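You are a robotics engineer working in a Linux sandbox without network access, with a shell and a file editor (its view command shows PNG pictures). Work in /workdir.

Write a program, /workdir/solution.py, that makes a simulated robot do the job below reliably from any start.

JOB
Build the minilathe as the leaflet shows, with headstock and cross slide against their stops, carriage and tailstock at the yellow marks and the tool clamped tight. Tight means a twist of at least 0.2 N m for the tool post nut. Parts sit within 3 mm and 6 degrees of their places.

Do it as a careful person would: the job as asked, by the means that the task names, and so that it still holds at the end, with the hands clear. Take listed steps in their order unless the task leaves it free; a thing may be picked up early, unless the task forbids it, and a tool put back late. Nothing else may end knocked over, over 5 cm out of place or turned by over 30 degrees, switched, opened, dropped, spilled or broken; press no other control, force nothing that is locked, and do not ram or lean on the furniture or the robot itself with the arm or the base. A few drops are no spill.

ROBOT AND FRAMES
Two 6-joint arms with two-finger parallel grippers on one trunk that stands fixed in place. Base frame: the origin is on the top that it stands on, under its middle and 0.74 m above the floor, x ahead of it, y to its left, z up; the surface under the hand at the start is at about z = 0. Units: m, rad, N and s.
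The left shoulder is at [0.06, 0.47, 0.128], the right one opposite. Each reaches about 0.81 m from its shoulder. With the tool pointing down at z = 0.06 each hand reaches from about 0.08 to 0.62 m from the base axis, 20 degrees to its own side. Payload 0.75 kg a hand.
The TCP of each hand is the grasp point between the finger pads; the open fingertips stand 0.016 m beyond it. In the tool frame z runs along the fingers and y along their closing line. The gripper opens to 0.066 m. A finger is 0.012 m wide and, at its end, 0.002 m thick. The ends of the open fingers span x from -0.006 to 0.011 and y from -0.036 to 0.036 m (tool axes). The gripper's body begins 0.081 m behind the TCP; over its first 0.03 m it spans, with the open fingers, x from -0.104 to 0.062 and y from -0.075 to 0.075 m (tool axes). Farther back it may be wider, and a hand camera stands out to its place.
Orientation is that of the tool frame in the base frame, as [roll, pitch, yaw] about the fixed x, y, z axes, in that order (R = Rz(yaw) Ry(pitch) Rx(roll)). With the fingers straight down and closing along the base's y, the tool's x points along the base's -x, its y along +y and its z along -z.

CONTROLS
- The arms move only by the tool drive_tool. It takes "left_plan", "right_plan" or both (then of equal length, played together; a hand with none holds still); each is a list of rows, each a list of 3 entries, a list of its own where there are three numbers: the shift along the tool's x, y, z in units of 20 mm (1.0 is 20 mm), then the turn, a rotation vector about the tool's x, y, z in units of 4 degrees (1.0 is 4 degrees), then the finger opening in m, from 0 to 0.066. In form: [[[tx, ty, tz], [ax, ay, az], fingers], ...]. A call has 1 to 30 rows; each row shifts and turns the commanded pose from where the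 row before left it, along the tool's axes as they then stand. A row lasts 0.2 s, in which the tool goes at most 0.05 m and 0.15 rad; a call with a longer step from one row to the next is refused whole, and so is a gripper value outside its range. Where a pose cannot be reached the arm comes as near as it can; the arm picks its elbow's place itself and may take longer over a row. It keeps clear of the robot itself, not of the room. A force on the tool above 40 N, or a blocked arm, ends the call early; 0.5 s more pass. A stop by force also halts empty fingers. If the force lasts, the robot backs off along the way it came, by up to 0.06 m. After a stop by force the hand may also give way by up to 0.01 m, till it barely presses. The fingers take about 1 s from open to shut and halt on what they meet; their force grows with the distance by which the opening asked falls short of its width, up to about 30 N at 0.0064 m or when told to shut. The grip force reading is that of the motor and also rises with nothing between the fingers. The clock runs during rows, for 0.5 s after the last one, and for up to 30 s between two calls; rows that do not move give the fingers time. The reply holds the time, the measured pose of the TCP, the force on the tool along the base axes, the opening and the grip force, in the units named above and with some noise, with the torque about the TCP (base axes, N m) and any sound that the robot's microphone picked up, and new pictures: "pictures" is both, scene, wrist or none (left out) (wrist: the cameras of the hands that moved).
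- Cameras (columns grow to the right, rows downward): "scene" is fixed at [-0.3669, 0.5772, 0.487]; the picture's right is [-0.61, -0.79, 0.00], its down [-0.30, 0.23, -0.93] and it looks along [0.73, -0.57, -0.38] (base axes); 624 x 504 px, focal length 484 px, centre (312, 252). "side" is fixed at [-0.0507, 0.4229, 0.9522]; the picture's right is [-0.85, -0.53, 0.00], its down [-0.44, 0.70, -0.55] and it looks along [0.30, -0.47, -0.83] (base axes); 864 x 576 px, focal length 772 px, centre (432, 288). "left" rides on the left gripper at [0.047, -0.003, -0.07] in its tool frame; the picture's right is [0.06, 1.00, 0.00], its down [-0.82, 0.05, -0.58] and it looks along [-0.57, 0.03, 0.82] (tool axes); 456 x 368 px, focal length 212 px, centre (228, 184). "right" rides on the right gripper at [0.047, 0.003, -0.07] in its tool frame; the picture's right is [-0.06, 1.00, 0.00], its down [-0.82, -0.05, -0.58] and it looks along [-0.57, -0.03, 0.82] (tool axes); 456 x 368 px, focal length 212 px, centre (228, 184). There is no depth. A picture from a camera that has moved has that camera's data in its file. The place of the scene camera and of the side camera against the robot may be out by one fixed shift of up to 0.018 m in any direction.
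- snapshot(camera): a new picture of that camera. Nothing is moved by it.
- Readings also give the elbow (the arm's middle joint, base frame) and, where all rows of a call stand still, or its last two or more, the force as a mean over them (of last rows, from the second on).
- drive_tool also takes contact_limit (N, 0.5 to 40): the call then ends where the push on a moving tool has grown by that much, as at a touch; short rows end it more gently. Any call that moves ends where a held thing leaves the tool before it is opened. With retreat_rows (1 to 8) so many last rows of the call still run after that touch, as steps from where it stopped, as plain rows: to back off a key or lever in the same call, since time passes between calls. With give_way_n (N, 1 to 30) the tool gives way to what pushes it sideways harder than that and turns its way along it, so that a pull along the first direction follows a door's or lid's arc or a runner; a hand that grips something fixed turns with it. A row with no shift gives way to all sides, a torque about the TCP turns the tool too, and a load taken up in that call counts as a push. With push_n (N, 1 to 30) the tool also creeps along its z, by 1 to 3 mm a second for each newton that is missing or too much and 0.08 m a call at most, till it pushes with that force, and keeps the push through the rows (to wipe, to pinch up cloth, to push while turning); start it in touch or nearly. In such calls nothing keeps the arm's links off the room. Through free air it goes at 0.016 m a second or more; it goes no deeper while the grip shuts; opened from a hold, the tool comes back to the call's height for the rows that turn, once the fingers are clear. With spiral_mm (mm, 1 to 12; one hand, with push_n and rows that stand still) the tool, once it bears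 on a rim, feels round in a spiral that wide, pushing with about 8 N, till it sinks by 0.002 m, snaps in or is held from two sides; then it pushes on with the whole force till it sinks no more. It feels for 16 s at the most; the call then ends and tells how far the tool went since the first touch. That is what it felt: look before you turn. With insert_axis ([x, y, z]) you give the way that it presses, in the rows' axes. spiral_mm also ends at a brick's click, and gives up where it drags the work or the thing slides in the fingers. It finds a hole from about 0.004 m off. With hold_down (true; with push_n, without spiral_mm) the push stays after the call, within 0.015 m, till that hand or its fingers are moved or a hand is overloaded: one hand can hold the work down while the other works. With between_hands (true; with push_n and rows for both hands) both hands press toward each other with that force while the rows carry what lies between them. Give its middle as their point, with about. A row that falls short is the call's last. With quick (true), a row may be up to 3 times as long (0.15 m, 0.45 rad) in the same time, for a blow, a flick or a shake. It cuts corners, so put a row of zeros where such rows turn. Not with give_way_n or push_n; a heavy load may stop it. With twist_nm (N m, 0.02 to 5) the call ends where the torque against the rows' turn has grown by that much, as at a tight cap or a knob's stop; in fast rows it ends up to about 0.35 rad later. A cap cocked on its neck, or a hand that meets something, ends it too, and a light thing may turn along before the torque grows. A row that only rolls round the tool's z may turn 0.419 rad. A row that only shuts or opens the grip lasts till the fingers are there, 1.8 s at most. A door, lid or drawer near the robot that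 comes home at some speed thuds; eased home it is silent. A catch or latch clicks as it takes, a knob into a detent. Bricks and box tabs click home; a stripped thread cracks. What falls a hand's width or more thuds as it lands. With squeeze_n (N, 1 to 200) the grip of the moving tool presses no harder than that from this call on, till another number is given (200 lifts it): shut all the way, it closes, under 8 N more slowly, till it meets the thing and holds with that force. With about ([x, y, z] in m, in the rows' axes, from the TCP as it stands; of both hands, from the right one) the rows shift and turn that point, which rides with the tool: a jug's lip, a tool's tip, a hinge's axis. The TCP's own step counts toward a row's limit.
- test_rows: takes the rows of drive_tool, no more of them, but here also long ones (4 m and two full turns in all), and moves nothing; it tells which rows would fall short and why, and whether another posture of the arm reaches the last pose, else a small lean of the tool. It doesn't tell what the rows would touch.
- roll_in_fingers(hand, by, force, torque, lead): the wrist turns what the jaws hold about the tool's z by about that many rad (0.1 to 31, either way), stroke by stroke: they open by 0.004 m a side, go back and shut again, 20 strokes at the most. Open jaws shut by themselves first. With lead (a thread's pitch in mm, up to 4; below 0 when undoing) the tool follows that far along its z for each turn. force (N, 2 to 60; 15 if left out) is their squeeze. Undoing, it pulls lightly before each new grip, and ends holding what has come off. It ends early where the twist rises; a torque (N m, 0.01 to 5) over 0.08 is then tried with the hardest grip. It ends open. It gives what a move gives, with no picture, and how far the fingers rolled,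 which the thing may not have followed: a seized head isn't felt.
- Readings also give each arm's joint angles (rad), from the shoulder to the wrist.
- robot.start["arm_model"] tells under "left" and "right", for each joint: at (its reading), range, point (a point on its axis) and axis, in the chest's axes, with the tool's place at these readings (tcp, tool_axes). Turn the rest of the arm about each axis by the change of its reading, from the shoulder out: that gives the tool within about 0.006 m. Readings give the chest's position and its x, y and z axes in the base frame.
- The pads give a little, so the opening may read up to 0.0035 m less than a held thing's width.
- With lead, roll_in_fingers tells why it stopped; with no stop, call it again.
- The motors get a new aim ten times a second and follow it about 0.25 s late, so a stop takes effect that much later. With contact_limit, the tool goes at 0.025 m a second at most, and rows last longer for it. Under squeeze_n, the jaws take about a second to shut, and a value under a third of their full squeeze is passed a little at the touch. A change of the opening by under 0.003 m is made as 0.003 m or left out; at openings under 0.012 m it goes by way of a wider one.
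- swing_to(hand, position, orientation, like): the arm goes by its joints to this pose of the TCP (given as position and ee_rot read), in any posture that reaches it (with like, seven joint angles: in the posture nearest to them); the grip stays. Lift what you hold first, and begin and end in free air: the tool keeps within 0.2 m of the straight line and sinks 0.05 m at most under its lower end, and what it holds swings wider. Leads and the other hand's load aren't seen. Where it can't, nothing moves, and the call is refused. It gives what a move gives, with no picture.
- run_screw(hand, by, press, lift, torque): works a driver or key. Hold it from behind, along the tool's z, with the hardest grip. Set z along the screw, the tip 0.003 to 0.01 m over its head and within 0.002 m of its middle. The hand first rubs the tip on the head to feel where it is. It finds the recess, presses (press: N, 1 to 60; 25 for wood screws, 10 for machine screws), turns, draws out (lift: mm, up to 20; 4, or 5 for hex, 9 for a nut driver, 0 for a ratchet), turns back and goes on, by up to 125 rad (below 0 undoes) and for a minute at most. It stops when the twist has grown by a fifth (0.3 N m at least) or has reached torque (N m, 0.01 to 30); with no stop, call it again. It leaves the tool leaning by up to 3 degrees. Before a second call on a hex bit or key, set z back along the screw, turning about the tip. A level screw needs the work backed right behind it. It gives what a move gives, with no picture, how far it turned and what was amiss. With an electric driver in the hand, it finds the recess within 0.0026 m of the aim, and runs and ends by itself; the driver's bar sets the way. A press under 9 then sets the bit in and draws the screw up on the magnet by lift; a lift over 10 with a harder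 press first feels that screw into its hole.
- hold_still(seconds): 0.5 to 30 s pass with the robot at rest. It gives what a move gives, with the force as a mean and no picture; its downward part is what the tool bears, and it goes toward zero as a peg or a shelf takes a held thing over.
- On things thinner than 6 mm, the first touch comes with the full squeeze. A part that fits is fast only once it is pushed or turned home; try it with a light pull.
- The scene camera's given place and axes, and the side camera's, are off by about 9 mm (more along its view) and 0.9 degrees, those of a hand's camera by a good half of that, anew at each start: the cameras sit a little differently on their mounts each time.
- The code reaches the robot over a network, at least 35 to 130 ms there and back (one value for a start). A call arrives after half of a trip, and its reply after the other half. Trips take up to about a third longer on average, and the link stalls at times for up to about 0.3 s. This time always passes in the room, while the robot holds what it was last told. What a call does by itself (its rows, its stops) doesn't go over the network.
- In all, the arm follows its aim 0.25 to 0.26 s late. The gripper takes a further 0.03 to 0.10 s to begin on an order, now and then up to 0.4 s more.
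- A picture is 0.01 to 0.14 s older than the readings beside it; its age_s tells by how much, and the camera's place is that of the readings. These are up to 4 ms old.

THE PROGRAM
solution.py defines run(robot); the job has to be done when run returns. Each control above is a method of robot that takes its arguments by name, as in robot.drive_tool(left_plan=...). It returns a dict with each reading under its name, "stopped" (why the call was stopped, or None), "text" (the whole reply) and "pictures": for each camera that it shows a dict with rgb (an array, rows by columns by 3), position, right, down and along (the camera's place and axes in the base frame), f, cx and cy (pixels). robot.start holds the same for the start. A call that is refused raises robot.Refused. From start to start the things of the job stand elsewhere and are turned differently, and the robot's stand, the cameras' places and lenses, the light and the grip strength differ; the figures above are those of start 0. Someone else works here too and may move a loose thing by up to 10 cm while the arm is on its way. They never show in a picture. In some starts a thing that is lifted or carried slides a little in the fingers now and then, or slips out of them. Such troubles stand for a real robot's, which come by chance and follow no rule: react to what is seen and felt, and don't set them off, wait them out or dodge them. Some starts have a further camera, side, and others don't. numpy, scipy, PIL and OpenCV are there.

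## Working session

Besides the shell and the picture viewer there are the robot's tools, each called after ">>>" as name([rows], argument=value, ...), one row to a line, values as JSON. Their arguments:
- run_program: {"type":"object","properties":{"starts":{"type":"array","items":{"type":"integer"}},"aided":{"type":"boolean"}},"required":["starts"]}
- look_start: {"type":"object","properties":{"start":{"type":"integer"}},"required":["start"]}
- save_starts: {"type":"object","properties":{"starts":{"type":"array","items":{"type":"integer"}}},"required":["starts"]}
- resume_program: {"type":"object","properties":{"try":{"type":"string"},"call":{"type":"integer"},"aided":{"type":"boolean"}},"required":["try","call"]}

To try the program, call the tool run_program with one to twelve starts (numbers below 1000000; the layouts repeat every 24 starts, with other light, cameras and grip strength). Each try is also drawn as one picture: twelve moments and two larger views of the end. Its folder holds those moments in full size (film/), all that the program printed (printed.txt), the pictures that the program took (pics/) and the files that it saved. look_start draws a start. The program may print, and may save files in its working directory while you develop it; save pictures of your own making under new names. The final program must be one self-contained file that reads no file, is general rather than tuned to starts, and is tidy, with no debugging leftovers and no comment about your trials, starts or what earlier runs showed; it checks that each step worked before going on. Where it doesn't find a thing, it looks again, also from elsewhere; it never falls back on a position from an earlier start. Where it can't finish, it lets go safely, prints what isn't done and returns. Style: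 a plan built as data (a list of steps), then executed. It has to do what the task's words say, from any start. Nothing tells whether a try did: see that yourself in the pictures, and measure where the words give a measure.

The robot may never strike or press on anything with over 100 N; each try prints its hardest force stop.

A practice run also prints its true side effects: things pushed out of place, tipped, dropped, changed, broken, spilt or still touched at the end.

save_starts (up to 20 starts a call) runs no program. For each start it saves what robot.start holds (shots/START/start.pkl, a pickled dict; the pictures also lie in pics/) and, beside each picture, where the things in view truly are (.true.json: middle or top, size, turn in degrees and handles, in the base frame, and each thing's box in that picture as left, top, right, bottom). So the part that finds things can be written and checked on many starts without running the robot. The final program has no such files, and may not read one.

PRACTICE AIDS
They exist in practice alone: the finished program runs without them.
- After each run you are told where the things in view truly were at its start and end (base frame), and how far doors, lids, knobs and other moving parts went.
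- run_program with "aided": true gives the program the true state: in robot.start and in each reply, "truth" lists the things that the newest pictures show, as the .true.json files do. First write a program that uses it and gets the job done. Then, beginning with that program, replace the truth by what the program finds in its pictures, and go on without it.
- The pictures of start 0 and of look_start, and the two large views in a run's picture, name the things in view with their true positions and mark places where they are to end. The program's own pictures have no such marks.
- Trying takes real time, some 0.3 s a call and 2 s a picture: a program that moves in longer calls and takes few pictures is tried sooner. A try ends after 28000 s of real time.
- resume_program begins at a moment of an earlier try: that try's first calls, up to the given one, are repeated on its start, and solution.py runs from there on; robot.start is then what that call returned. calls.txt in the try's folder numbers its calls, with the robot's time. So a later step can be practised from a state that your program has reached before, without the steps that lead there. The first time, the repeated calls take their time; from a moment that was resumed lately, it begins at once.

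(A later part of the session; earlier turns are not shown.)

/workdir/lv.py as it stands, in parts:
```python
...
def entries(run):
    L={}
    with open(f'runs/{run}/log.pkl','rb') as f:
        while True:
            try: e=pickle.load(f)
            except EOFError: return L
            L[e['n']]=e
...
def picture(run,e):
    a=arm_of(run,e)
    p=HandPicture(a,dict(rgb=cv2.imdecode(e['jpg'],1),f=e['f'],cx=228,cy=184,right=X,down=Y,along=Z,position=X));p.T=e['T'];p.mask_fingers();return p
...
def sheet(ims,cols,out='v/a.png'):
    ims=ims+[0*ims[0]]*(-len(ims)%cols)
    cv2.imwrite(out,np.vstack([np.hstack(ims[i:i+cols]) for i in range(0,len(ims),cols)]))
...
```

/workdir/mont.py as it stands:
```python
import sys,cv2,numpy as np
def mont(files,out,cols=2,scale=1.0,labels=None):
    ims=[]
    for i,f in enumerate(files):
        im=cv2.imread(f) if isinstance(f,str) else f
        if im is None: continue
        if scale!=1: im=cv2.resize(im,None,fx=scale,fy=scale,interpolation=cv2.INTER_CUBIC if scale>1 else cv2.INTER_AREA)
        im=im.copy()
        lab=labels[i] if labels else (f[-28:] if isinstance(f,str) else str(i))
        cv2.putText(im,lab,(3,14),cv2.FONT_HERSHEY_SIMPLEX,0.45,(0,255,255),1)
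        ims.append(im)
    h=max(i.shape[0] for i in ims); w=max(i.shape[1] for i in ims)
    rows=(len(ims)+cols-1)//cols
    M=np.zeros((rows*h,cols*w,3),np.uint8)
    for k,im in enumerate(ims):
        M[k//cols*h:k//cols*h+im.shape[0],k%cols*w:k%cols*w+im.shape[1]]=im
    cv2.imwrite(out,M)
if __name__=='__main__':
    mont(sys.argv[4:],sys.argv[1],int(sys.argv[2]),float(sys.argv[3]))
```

>>> run_program(starts=[0,2])

```text
start 0: the program ran to its end; ended at 825 s after 344 calls; force stops 0; side effects: none; picture: runs/020_start0/film.png
truly, at the start (base frame, m): lathe bed middle [0.332, -0.104, 0.026], turned -90.0 degrees; headstock middle [0.367, -0.346, 0.05], turned 64.0 degrees; spindle gear middle [0.271, 0.255, 0.033], turned -86.0 degrees; motor unit middle [0.431, 0.109, 0.032], turned -88.0 degrees; gear guard middle [0.384, 0.25, 0.078], turned -93.0 degrees; lathe chuck middle [0.31, 0.191, 0.035], turned -100.0 degrees; carriage middle [0.223, -0.362, 0.029], turned -155.0 degrees; cross slide middle [0.146, 0.173, 0.028], turned -95.0 degrees; tool post middle [0.162, -0.07, 0.006], turned 40.0 degrees; turning tool middle [0.473, -0.154, 0.023], turned -91.0 degrees; clamp ring middle [0.48, -0.065, 0.016], turned -146.0 degrees; tailstock middle [0.42, -0.492, 0.046], turned -89.0 degrees; tail centre middle [0.349, -0.477, 0.028], turned 91.0 degrees; end stop middle [0.321, -0.572, 0.021], turned -117.0 degrees; handwheel middle [0.233, 0.197, 0.029], turned -93.0 degrees; handwheel middle [0.259, -0.445, 0.029], turned -94.0 degrees
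truly, at the end (base frame, m): lathe bed middle [0.332, -0.104, 0.026], turned -90.0 degrees; headstock middle [0.332, -0.007, 0.071], turned -90.0 degrees; spindle gear middle [0.332, 0.026, 0.082], turned 58.0 degrees; motor unit middle [0.332, 0.001, 0.12], turned -89.0 degrees; gear guard middle [0.332, 0.032, 0.075], turned -91.0 degrees; lathe chuck middle [0.333, -0.047, 0.081], turned 1.0 degrees; carriage middle [0.332, -0.109, 0.049], turned -89.0 degrees; cross slide middle [0.311, -0.109, 0.074], turned -89.0 degrees; tool post middle [0.306, -0.109, 0.076], turned -89.0 degrees; turning tool middle [0.304, -0.098, 0.078], turned -89.0 degrees; clamp ring middle [0.48, -0.065, 0.016], turned -146.0 degrees; tailstock middle [0.42, -0.492, 0.046], turned -89.0 degrees; tail centre middle [0.349, -0.477, 0.028], turned 91.0 degrees; end stop middle [0.321, -0.572, 0.021], turned -117.0 degrees; handwheel middle [0.233, 0.197, 0.03], turned -93.0 degrees; handwheel middle [0.259, -0.445, 0.029], turned -96.0 degrees
  0.66 -0.09] 0.84/135 0.94/100
   795 c325 p262   released 0.2 [-0.02  0.54  0.3 ] 0.2 0.89/139
   795 c325 p262 STEP tool
   795 c325 p262  plan tool right cost 7.3 drop 0 w 8 tilt 15 16
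   798 c326 p263   standoff right [ 0.34 -0.58 -0.57 -0.13  0.62  0.18] 0.70/82
   804 c331 p267   gripped [ 0.29  0.25 -0.62 -0.09  0.21 -0.36] 0.70/104 width 7.0 7.6
   806 c333 p269   lifted [-0.09  0.02 -0.94  0.05 -0.01  0.15] 0.90/85 trim [-0.02  0.04 -0.    0.04 -0.02 -0.1 ]
   806 c333 p269  plan tool right cost 4.5 drop 0 w 7 tilt 16 15
   810 c334 p270   brought [-0.91  2.44  0.55  0.27 -0.41  0.09] 0.90/68 slip [ 0.03  0.02 -0.12  0.49  0.05 -0.08]
   811 c335 p270   followed headstock [  0.51 113.4 ] 0.83/122 [-0.79 -0.38 -0.67 -0.93 -1.03  2.34]
   811 c335 p271     line 16.2 [0.25 0.24 0.  ] 0.6 0.93/81 0.90/126
   815 c336 p272     line 5.7 [ 0.11  0.54 -0.  ] 0.4 0.76/81 0.85/140
   816 c337 p273     line 2.2 [-0.34  0.54 -0.01] 0.4 0.70/80 0.82/147
   817 c338 p274     push 3.7 -> 3.4 [-0.13  0.16 -0.  ] 0.3 0 bias [0. 0. 0.] onto [ 0.15 -0.14 -0.16] 0.68/79 0.82/169
   819 c339 p275     push 1.5 -> 1.9 [-0.41 -0.33 -0.  ] 0.4 0 bias [-0.16 -0.13 -0.  ] onto [ 0.24 -0.01 -0.24] 0.66/80 0.81/179
   820 c340 p276     push 2.7 -> 0.1 [0.43 0.29 0.  ] 0.8 0 bias [0.07 0.04 0.  ] onto [ 0.09  0.01 -0.18] 0.70/80 0.87/176
   825 c344 p277   followed motor [  0.39 116.  ] 0.94/105 [ 1.73 -0.02  1.53  0.36  0.98 -1.46] [-0.02 -0.03  0.01 -0.03  0.01  0.05]
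   825 c344 p278   released 0.2 [0.35 0.09 0.  ] 0.4 0.79/83
   825 c344 p278 STEP headstock
headstock: the headstock can't be reached
   825 c344 p278 STEP headstock
headstock: the headstock can't be reached
   825 c344 p278 STEP headstock
headstock: the headstock can't be reached
   825 c344 p278 STEP headstock
headstock: the headstock can't be reached
   825 c344 p278 STEP headstock
headstock: the headstock can't be reached
   825 c344 p278 STEP headstock
headstock: the headstock can't be reached
   825 c344 p278 STEP headstock
headstock: the headstock can't be reached
   825 c344 p278 LEFT ['headstock', 'motor', 'ring', 'nut', 'tailstock', 'centre', 'stop', 'wheel', 'wheel']
headstock 1.6 [-1.7  -0.01 -0.66] 2.6
gear 1.1 [ 0.07  0.   -0.04] 0.5
chuck 0.5 [ 0.25  0.01 -0.25] 0.8
motor 1.7 [2.08 0.2  0.03] 1.4
guard 0.0 [-0.01 -0.61 -0.  ] 0.7
carriage -1.3 [0.05 0.   0.79] 1.0
slide 0.2 [-0.01  0.5   0.57] 0.1
post 0.1 [-0.26 -0.01 -0.  ] 0.8
tool 0.2 [0.35 0.09 0.  ] 0.4
   825 c344 p278 cpu 133.938882942

start 2: the program ran to its end; ended at 662 s after 248 calls; force stops 0; side effects: none; picture: runs/020_start2/film.png
truly, at the start (base frame, m): lathe bed middle [0.332, -0.104, 0.026], turned -90.0 degrees; headstock middle [0.423, -0.477, 0.05], turned -50.0 degrees; spindle gear middle [0.291, 0.244, 0.033], turned -89.0 degrees; motor unit middle [0.414, 0.165, 0.032], turned 37.0 degrees; gear guard middle [0.404, 0.239, 0.078], turned -93.0 degrees; lathe chuck middle [0.329, 0.18, 0.035], turned -98.0 degrees; carriage middle [0.233, -0.345, 0.022], turned 88.0 degrees; cross slide middle [0.274, 0.123, 0.038], turned -93.0 degrees; tool post middle [0.166, -0.204, 0.006], turned 161.0 degrees; turning tool middle [0.463, -0.177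, 0.023], turned -87.0 degrees; clamp ring middle [0.243, -0.139, 0.004], turned 149.0 degrees; tailstock middle [0.332, -0.599, 0.034], turned 141.0 degrees; tail centre middle [0.352, -0.51, 0.028], turned 89.0 degrees; end stop middle [0.193, -0.546, 0.021], turned 12.0 degrees; handwheel middle [0.253, 0.186, 0.029], turned -93.0 degrees; handwheel middle [0.262, -0.476, 0.029], turned -98.0 degrees
truly, at the end (base frame, m): lathe bed middle [0.332, -0.104, 0.026], turned -90.0 degrees; headstock middle [0.332, -0.005, 0.071], turned -90.0 degrees; spindle gear middle [0.332, 0.028, 0.082], turned 108.0 degrees; motor unit middle [0.331, 0.003, 0.12], turned -89.0 degrees; gear guard middle [0.332, 0.032, 0.075], turned -90.0 degrees; lathe chuck middle [0.332, -0.045, 0.082], turned 0.0 degrees; carriage middle [0.332, -0.11, 0.049], turned -90.0 degrees; cross slide middle [0.311, -0.11, 0.074], turned -90.0 degrees; tool post middle [0.166, -0.204, 0.006], turned 161.0 degrees; turning tool middle [0.463, -0.177, 0.023], turned -87.0 degrees; clamp ring middle [0.173, -0.092, 0.004], turned 151.0 degrees; tailstock middle [0.332, -0.599, 0.034], turned 141.0 degrees; tail centre middle [0.352, -0.51, 0.028], turned 90.0 degrees; end stop middle [0.193, -0.546, 0.021], turned 12.0 degrees; handwheel middle [0.253, 0.186, 0.029], turned -93.0 degrees; handwheel middle [0.262, -0.476, 0.029], turned -89.0 degrees

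   621 c226 p192 STEP slide
   621 c226 p192  plan slide left cost 9.7 stop 0 w 6 tilt 16 15
   633 c228 p193   standoff left [-0.15  0.92  0.84 -0.24 -0.42 -0.14] 0.95/133
   639 c233 p197   gripped [-0.03 -0.22 -0.19  0.03  0.12  0.32] 0.95/199 width 5.1 5.7
   641 c235 p199   lifted [-0.54  0.41 -0.87 -0.02  0.2   0.5 ] 0.95/192 trim [ 0.    0.    0.09 -0.02 -0.09 -0.16]
   641 c235 p199  plan slide left cost 4.9 stop 0 w 5 tilt 15 15
   647 c236 p200   brought [ 0.32 -1.6   1.27 -0.68 -0.08 -0.1 ] 0.95/212 slip [-0.05 -0.03 -0.16  0.08 -0.11  0.06]
   648 c237 p201     line 6.1 [ 0.02 -0.36  7.98] 0.3 0.95/208 0.89/65
   649 c238 p202     line 5.9 [ 0.   -0.75 -0.26] 0.2 0.95/208 0.91/60
   650 c239 p203     line 3.1 [ 0.   -0.85  0.03] 0.2 0.95/208 0.90/62
   652 c240 p204     line 1.6 [ 0.   -0.45  0.04] 0.2 0.95/208 0.91/64
   653 c241 p205     push 3.1 -> 72.2 [0.   1.02 0.47] 0.2 0 bias [0.   0.41 0.43] onto [ 0.03 -0.21  0.02] 0.95/210 0.92/70
   654 c242 p206     push 7.8 -> 62.8 [ 0.    0.44 -0.05] 0.2 0 bias [0.   0.42 0.24] onto [-0.03  0.11  0.04] 0.96/211 0.92/77
   655 c243 p207     push 26.6 -> 35.2 [0.   0.37 0.14] 0.1 0 bias [0.  0.4 0.2] onto [0.12 0.1  0.04] 0.97/222 0.84/152
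   657 c244 p208     push 36.0 -> -0.4 [ 0.    0.14 -0.14] 0.3 0 bias [0.   0.3  0.06] onto [ 0.54 -0.05  0.13] 0.95/215 0.87/64
   662 c248 p209   followed headstock [ 0.35 25.8 ] 0.83/78 [-1.59  0.24  1.51  0.71 -0.44  3.64]
   662 c248 p210   released -0.2 [-0.   -0.15 -0.04] 0.3 0.96/141
   662 c248 p210 STEP headstock
headstock: the headstock can't be reached
   662 c248 p210 STEP headstock
headstock: the headstock can't be reached
   662 c248 p210 STEP headstock
headstock: the headstock can't be reached
   662 c248 p210 STEP headstock
headstock: the headstock can't be reached
   662 c248 p210 STEP headstock
headstock: the headstock can't be reached
   662 c248 p210 STEP headstock
headstock: the headstock can't be reached
   662 c248 p210 STEP headstock
headstock: the headstock can't be reached
   662 c248 p210 STEP headstock
headstock: the headstock can't be reached
   662 c248 p210 LEFT ['headstock', 'post', 'tool', 'ring', 'nut', 'tailstock', 'centre', 'stop', 'wheel', 'wheel']
headstock -0.0 [-2.83 -0.01  2.29] 3.7
gear 1.4 [ 0.03  0.01 -0.25] 0.5
chuck 0.5 [-0.03 -0.   -0.08] 0.5
motor 0.0 [-0.31 -0.05 -0.01] 0.9
guard 0.2 [ 0.59 -0.21 -0.  ] 0.3
carriage 0.5 [-0.07 -0.    0.41] 0.3
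slide -0.2 [-0.   -0.15 -0.04] 0.3
   662 c248 p210 cpu 116.080572162
```

```bash
cd /workdir && export OMP_NUM_THREADS=1 && grep -v "    line\|close\|rough\|standoff\|lifted" runs/020_start0/printed.txt | cut -c1-170 | sed -n 1,112p; python3 lv.py 020_start0 270 271 277 278 -S 1.5 -c 2
```

```text
   129 c34 p28 missing ['headstock', 'motor', 'carriage', 'slide', 'post', 'ring', 'nut', 'tailstock', 'stop']
   332 c69 p55 STEP headstock
   332 c69 p55  plan headstock right cost 2.3 stop 0 w 45 tilt 15 15
   344 c75 p60   gripped [-0.24 -0.5   0.45  0.14 -0.38 -0.01] 0.85/308 width 45.7 45.4
   347 c77 p62  plan headstock right cost 1.7 stop 0 w 46 tilt 15 15
   363 c85 p69     push 2.3 -> 258.6 [-1.02 -0.01  1.2 ] 0.2 0 bias [0.  0.  0.4] onto [ 0.   -0.02 -0.  ] 0.78/300 0.73/134
   364 c86 p70     push 1.5 -> 256.6 [-0.27 -0.    0.73] 0.1 0 bias [-0.11 -0.    0.53] onto [0.   0.02 0.  ] 0.79/301 0.72/141
   366 c87 p71     push 7.8 -> 250.2 [-0.36 -0.    0.58] 0.3 0 bias [-0.21 -0.    0.55] onto [-0.   -0.08 -0.  ] 0.80/304 0.72/150
   367 c88 p72     push 20.7 -> 229.5 [-0.32 -0.    1.  ] 0.1 0 bias [-0.25 -0.    0.73] onto [ 0.02 -0.34 -0.  ] 0.80/312 0.73/238
   369 c89 p73     push 40 -> 190.9 [-0.33 -0.    0.66] 0.2 0 bias [-0.29 -0.    0.7 ] onto [ 0.01 -0.3  -0.  ] 0.78/313 0.82/286
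   371 c90 p74     push 40 -> 150.9 [-0.16 -0.    0.94] 0.6 0 bias [-0.24 -0.    0.8 ] onto [-0.01 -0.23 -0.  ] 0.77/309 0.83/205
   373 c91 p75     push 40 -> 112.1 [-0.19 -0.    0.91] 0.5 0 bias [-0.22 -0.    0.84] onto [-0.02 -0.19 -0.  ] 0.74/299 0.95/172
   375 c92 p76     push 40 -> 72.2 [-0.08 -0.    1.02] 0.6 0 bias [-0.16 -0.    0.91] onto [-0.12 -0.16 -0.  ] 0.75/305 0.96/199
   377 c93 p77     push 40 -> 31.7 [-0.21 -0.    0.95] 0.5 0 bias [-0.18 -0.    0.93] onto [-0.19 -0.11 -0.  ] 0.76/306 0.95/173
   379 c94 p78     push 32.5 -> 0.2 [ 0.   -0.    0.72] 0.3 0 bias [-0.11 -0.    0.85] onto [-0.14 -0.12 -0.  ] 0.79/300 0.95/198
   384 c98 p80   released 0.4 [-0.04 -0.    0.27] 0.1 0.80/320
   384 c98 p80 STEP gear
   384 c98 p80  plan gear left cost 5.2 shaft 0 w 42 tilt 21 21
   402 c106 p86   gripped [ 0.73  0.65 -0.06  0.11  0.19 -0.03] 0.74/94 width 42.0 42
   405 c108 p88  plan gear left cost 3.3 shaft 0 w 42 tilt 22 21
   416 c114 p94     push 3.0 -> 14.0 [ 0.75  0.01 -0.34] 0.2 0 bias [0. 0. 0.] onto [ 0.11 -0.16  0.02] 0.78/71 0.91/193
   417 c115 p95     push 1.5 -> 11.9 [ 0.37  0.   -0.23] 0.1 0 bias [ 0.15  0.   -0.09] onto [ 0.12 -0.45  0.03] 0.77/71 0.90/190
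   418 c116 p96     push 7.5 -> 3.9 [0.42 0.   0.  ] 0.3 0 bias [ 0.26  0.   -0.05] onto [ 0.1  -0.72  0.06] 0.81/68 0.89/184
   420 c117 p97     push 3.9 -> 0.3 [0.7  0.   0.03] 0.3 0 bias [ 0.43  0.   -0.02] onto [ 0.26 -1.09  0.09] 0.76/61 0.87/166
   425 c121 p99   released 1.1 [ 0.14 -0.    0.  ] 0.6 0.86/49
   425 c121 p99 STEP chuck
   425 c121 p99  plan chuck left cost 7.4 shaft 0 w 47 tilt 4 15
   439 c127 p104   gripped [-0.03  0.3   0.21 -0.33 -0.14 -0.07] 0.89/75 width 46.6 47
   442 c129 p106  plan chuck left cost 6.5 shaft 0 w 47 tilt 4 30
   454 c135 p112     push 4.4 -> 14.4 [-0.27  0.   -0.14] 0.0 0 bias [0. 0. 0.] onto [-0.06  0.15 -0.01] 0.84/42 0.87/351
   455 c136 p113     push 1.5 -> 14.2 [-0.21  0.    0.01] 0.0 1 bias [ 0.32 -0.    0.03] onto [-0.02  0.04 -0.02] 0.83/42 0.88/347
   458 c137 p114     push 2.5 -> 10.6 [ 0.36 -0.   -0.16] 0.3 0 bias [ 0.34 -0.   -0.05] onto [-0.01 -0.16 -0.03] 0.83/42 0.86/348
   459 c138 p115     push 9.4 -> 2.3 [ 0.07 -0.   -0.2 ] 0.4 0 bias [ 0.23 -0.   -0.11] onto [ 0.04 -0.11 -0.02] 0.85/53 0.85/309
   461 c139 p116     push 3.1 -> 0.3 [-0.05  0.   -0.25] 0.2 0 bias [ 0.12 -0.   -0.17] onto [ 0.09 -0.14 -0.02] 0.89/56 0.85/288
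   466 c143 p118   released 0.6 [-0.12  0.   -0.12] 0.2 0.89/60
   466 c143 p118 STEP headstock
   466 c143 p118  plan headstock left cost 5.6 stop 0 w 45 tilt 15 15
   485 c151 p124   gripped [ 0.22  0.53  0.3   0.05 -0.06 -0.24] 0.91/218 width 45.7 45.4
   485 c151 p124  plan headstock left cost 2.7 stop 0 w 46 tilt 15 15
   486 c152 p125     push 1.8 -> -0.1 [0.17 0.   0.63] 0.4 0 bias [0.07 0.   0.49] onto [0.01 0.02 0.  ] 0.90/196 0.81/123
   491 c156 p127   released -0.0 [0.03 0.   0.44] 0.6 0.95/238
   491 c156 p127 STEP motor
   491 c156 p127  plan motor left cost 3.4 drop 0 w 44 tilt 31 29
   503 c162 p132   gripped [ 0.28  0.36 -0.05 -0.1   0.05 -0.09] 0.78/357 width 43.6 43.6
   506 c164 p134  plan motor left cost 2.0 drop 0 w 44 tilt 30 29
   515 c170 p140     push 2.3 -> 7.5 [ 0.2  -0.13 -0.  ] 0.4 0 bias [0. 0. 0.] onto [-0.05  0.03  0.03] 0.85/339 0.84/32
   516 c171 p141     push 1.5 -> 7.0 [-0.01 -0.22 -0.  ] 0.1 0 bias [-0.   -0.09 -0.  ] onto [-0.    0.06  0.05] 0.83/339 0.86/32
   517 c172 p142     push 5.9 -> 6.9 [ 0.2  -0.39 -0.  ] 0.5 1 bias [ 0.08 -0.21 -0.  ] onto [ 0.1  -1.09  0.05] 0.84/340 0.77/34
   520 c173 p143     push 2.5 -> 2.3 [0.02 0.23 0.  ] 0.6 0 bias [ 0.05 -0.03 -0.  ] onto [ 0.06 -1.28  0.08] 0.84/334 0.80/21
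   521 c174 p144     push 3.1 -> 0.9 [ 0.13 -0.13 -0.  ] 0.3 0 bias [ 0.08 -0.07 -0.  ] onto [ 0.03 -1.55  0.16] 0.84/333 0.82/20
   522 c175 p145     push 1.7 -> 0.3 [ 0.11 -0.02 -0.  ] 0.4 0 bias [ 0.09 -0.05 -0.  ] onto [ 0.04 -1.5   0.21] 0.84/335 0.84/19
   528 c179 p147   released -0.3 [0.02 0.09 0.  ] 0.5 0.88/327
   528 c179 p147 STEP guard
   528 c179 p147  plan guard left cost 2.4 drop 0 w 54 tilt 30 30
   540 c185 p152   gripped [ 0.64 -0.1   0.1   0.21  0.16  0.11] 0.95/401 width 54.1 54.4
   543 c187 p154  plan guard left cost 1.6 drop 0 w 54 tilt 30 30
   555 c195 p162     push 3.5 -> 11.5 [ 1.28 -1.08 -0.  ] 0.4 1 bias [0. 0. 0.] onto [ 0.01 -0.11 -0.  ] 0.95/364 0.90/28
   557 c196 p163     push 2.5 -> 7.6 [0.28 0.55 0.  ] 0.3 0 bias [0.11 0.22 0.  ] onto [ 0.01 -0.21 -0.  ] 0.93/369 0.99/25
   558 c197 p164     push 5.8 -> 3.0 [ 0.47 -0.07 -0.  ] 0.2 0 bias [0.26 0.1  0.  ] onto [ 0.08 -0.28 -0.  ] 0.94/368 0.99/31
   560 c198 p165     push 3.8 -> 0.3 [ 0.34 -0.2  -0.  ] 0.3 0 bias [ 0.29 -0.02 -0.  ] onto [ 0.07 -0.32 -0.  ] 0.92/365 0.91/42
   565 c202 p167   released 0.3 [ 0.2  -0.12 -0.  ] 0.2 0.94/372
   565 c202 p167 STEP carriage
   565 c202 p167  plan carriage right cost 4.6 mark 0 w 44 tilt 29 30
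   582 c209 p172   gripped [ 0.04  0.04 -0.45  0.06 -0.05  0.05] 0.94/337 width 43.7 43.7
   584 c211 p174  plan carriage right cost 3.7 mark 0 w 44 tilt 30 30
   594 c217 p180     push 3.1 -> 150.3 [-1.05 -0.01  0.32] 0.4 0 bias [0.  0.  0.4] onto [-0.03  0.02  0.  ] 0.88/296 0.95/143
   595 c218 p181     push 1.5 -> 149.4 [-0.43 -0.    0.47] 0.4 0 bias [-0.17 -0.    0.43] onto [-0.08  0.08  0.  ] 0.88/296 0.94/149
   596 c219 p182     push 5.8 -> 144.3 [0.12 0.   0.47] 0.3 0 bias [-0.05 -0.    0.45] onto [-0.02  0.08  0.  ] 0.89/299 0.93/142
   598 c220 p183     push 15.9 -> 128.2 [0.47 0.   0.23] 0.4 0 bias [0.15 0.   0.36] onto [-0.03  0.08  0.  ] 0.88/299 0.94/142
   600 c221 p184     push 40 -> 88.0 [0.17 0.   0.41] 0.4 0 bias [0.16 0.   0.38] onto [-0.07  0.42  0.  ] 0.88/283 0.94/188
   602 c222 p185     push 40 -> 47.3 [0.41 0.   0.36] 0.4 0 bias [0.26 0.   0.37] onto [-0.1  0.5  0. ] 0.86/289 0.94/268
   604 c223 p186     push 40 -> 6.6 [0.35 0.   0.86] 0.3 0 bias [0.3  0.   0.57] onto [-0.08  0.46  0.  ] 0.86/286 0.92/202
   605 c224 p187     push 6.6 -> -0.5 [0.35 0.   0.87] 0.3 0 bias [0.32 0.   0.69] onto [0.03 0.37 0.  ] 0.86/285 0.93/188
   610 c228 p189   released -0.7 [0.29 0.   0.29] 0.2 0.85/215
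   610 c228 p189 STEP slide
   610 c228 p189  plan slide left cost 17.6 stop 25.599999999999994 w 6 tilt 33 30
   630 c236 p194   gripped [ 0.32 -0.17 -0.45  0.1  -0.12  0.09] 0.89/241 width 5.2 5.7
   633 c238 p196  plan slide left cost 9.6 stop 25.599999999999994 w 5 tilt 32 30
   646 c245 p203     push 4.6 -> 73.7 [ 0.01 -1.51  0.31] 0.3 0 bias [0.  0.  0.4] onto [-0.05 -0.06 -0.01] 0.87/248 0.84/116
   647 c246 p204     push 1.5 -> 73.1 [ 0.01 -2.04  2.  ] 0.4 0 bias [ 0.   -0.82  1.04] onto [ 0.02  0.09 -0.02] 0.88/247 0.84/117
   648 c247 p205     push 6.0 -> 67.3 [ 0.   -0.04  0.4 ] 0.4 0 bias [ 0.   -0.51  0.78] onto [ 0.06 -0.59 -0.04] 0.88/243 0.74/138
   649 c248 p206     push 17.6 -> 48.0 [ 0.   -0.08  0.62] 0.5 0 bias [ 0.   -0.33  0.72] onto [-0.01 -0.53 -0.07] 0.88/245 0.68/164
   651 c249 p207     push 22.4 -> 25.1 [ 0.01 -0.58  0.28] 0.5 0 bias [ 0.01 -0.43  0.54] onto [-0.15 -0.96 -0.11] 0.87/240 0.65/174
   656 c253 p209   released 24.9 [ 0.01 -0.35  0.2 ] 0.3 0.89/221
   656 c253 p209 STEP slide
   656 c253 p209  plan slide right cost 4.4 stop 0 w 35 tilt 0 0
   680 c263 p216   gripped [ 0.61 -0.59 -1.18  0.13  0.1   0.26] 0.93/248 width 35.8 35.4
   680 c263 p216  plan slide right cost 1.4 stop 0 w 36 tilt 0 0
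   682 c264 p217     push 25.8 -> 0.5 [ 0.01 -0.48  0.18] 0.1 0 bias [ 0.01 -0.19  0.31] onto [0.19 0.86 0.  ] 0.92/209 0.93/156
   683 c265 p218     push 1.3 -> 0.6 [ 0.01 -0.36  0.02] 0.3 1 bias [ 0.01 -0.26  0.19] onto [0.26 0.92 0.03] 0.91/216 0.93/157
   687 c268 p218   followed guard [ 0.47 40.  ] 0.81/27 [ 0.92  0.88  4.85 -2.43  1.4   2.7 ]
   689 c269 p220   released 0.2 [ 0.   -0.19  0.59] 0.4 0.93/188
   689 c269 p220 STEP guard
   689 c269 p220  plan guard left cost 3.2 drop 0 w 54 tilt 33 30
   712 c278 p226   gripped [ 0.47  0.8  -0.24  0.06 -0.03 -0.31] 0.91/396 width 54.2 54.4
   712 c278 p226  plan guard left cost 1.6 drop 0 w 54 tilt 30 30
   713 c279 p227     push 1.2 -> 0.5 [0.22 0.12 0.  ] 0.7 1 bias [0.09 0.05 0.  ] onto [-0.   -0.07 -0.  ] 0.92/363 0.98/40
   718 c283 p229   released 0.5 [ 0.   -0.05 -0.  ] 0.6 0.93/371
   718 c283 p229 STEP post
   718 c283 p229  plan post right cost 8.1 drop 0 w 30 tilt 0 1
   736 c292 p236   gripped [ 0.33  0.88  0.91 -0.18 -0.24  0.04] 0.93/173 width 29.2 29.8
   739 c294 p238  plan post right cost 5.9 drop 0 w 29 tilt 0 1
   754 c302 p245     push 3.6 -> 29.3 [-0.02 -0.06 -0.  ] 0.1 0 bias [0. 0. 0.] onto [-0.01 -0.03 -0.03] 0.92/134 0.92/128
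   756 c303 p246     push 1.5 -> 28.9 [-0.17 -0.17 -0.  ] 0.3 0 bias [0. 0. 0.] onto [-0.03 -0.06 -0.02] 0.93/136 0.91/129
   757 c304 p247     push 1.5 -> 27.8 [0.36 0.43 0.  ] 0.3 0 bias [0. 0. 0.] onto [-0.08  0.14 -0.03] 0.93/136 0.91/124
   758 c305 p248     push 1.5 -> 27.8 [0.36 0.36 0.  ] 0.3 1 bias [-0.13 -0.1  -0.  ] onto [-0.06  0.1  -0.01] 0.93/134 0.91/126
   760 c306 p249     push 2.5 -> 25.1 [0.16 0.4  0.  ] 0.2 0 bias [-0.01  0.1  -0.  ] onto [-0.21  0.12 -0.06] 0.93/134 0.91/126
   762 c307 p250     push 10.0 -> 15.5 [0.42 0.46 0.  ] 0.4 0 bias [0.16 0.25 0.  ] onto [-0.09  0.45 -0.13] 0.87/131 0.86/149
   763 c308 p251     push 16.3 -> 0.4 [0.57 0.22 0.  ] 0.6 0 bias [0.32 0.24 0.  ] onto [-0.02  0.64 -0.17] 0.85/127 0.88/171
   769 c312 p253   released 0.6 [-0.03  0.03  0.  ] 0.4 0.92/129
   769 c312 p253 STEP slide
   769 c312 p253  plan slide right cost 7.4 stop 0 w 35 tilt 1 0
```

View /workdir/v/a.png

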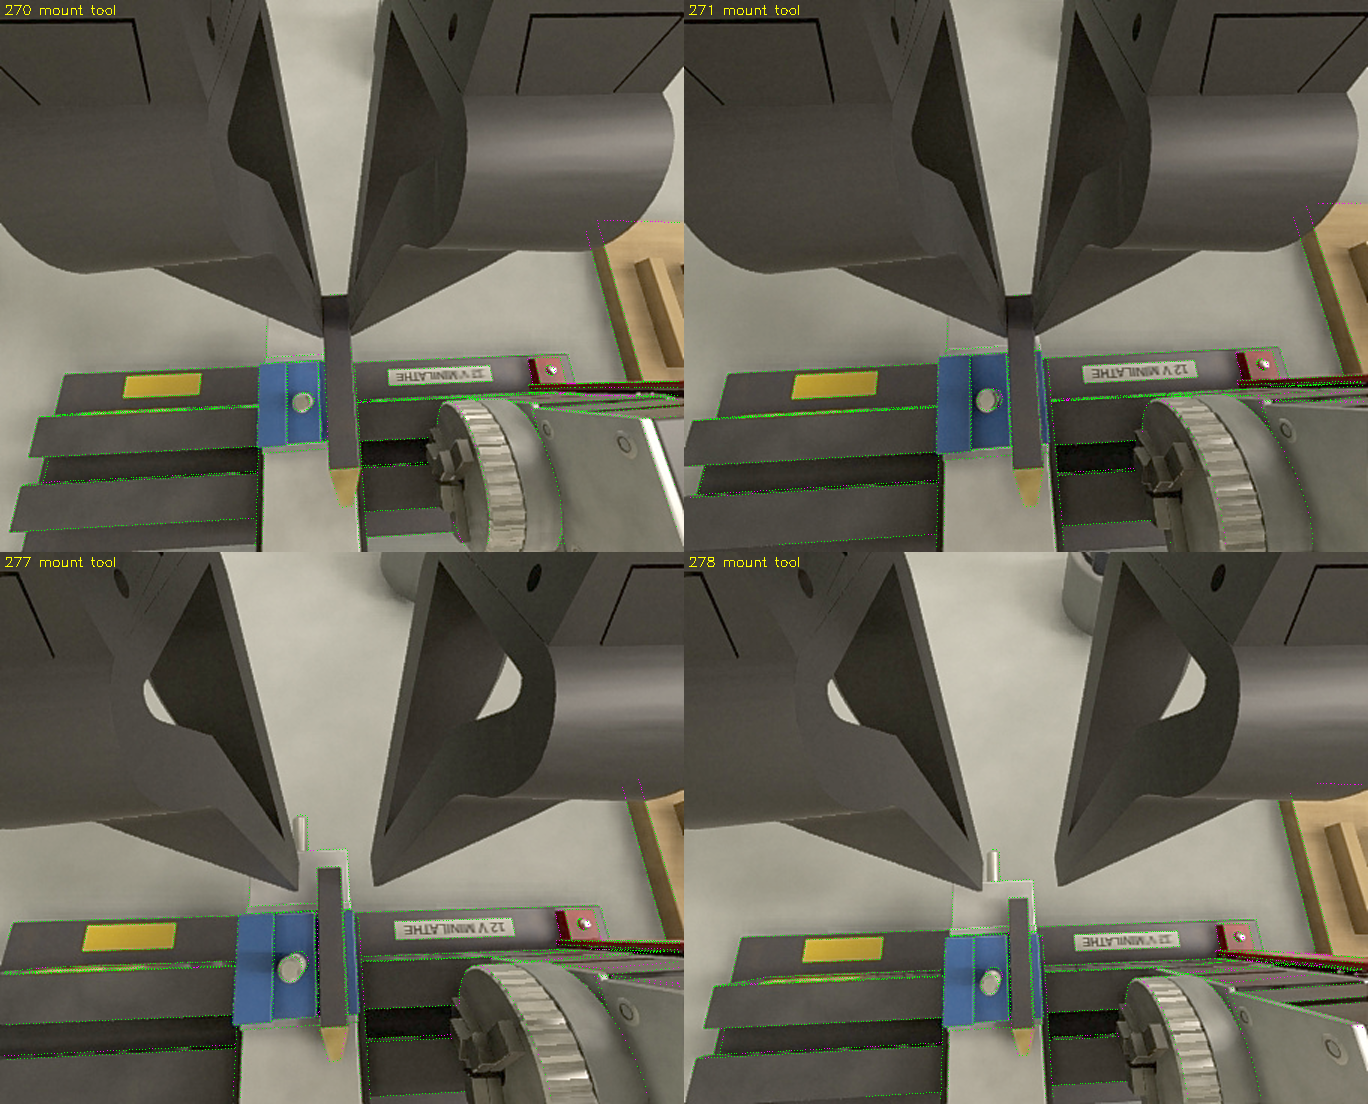

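```bash
cd /workdir && export OMP_NUM_THREADS=1 && cat > t44.py <<'E'
from lv import *
run='020_start0';L=entries(run);ims=[]
for n in (271,278,245,172):
    e=L[n-1];p=picture(run,e);im=(255*(p.rgb[...,::-1]/255)**0.5).astype(np.uint8)
    im[(cv2.morphologyEx(p.usable,cv2.MORPH_GRADIENT,np.ones((2,2)))>0)]=(0,255,255)
    ims.append(cv2.resize(im[::-1,::-1],None,fx=1.4,fy=1.4));print(p.width)
sheet(ims,2)
E
python3 t44.py
```

```text
7.0
22.9
29.2
53.8
```

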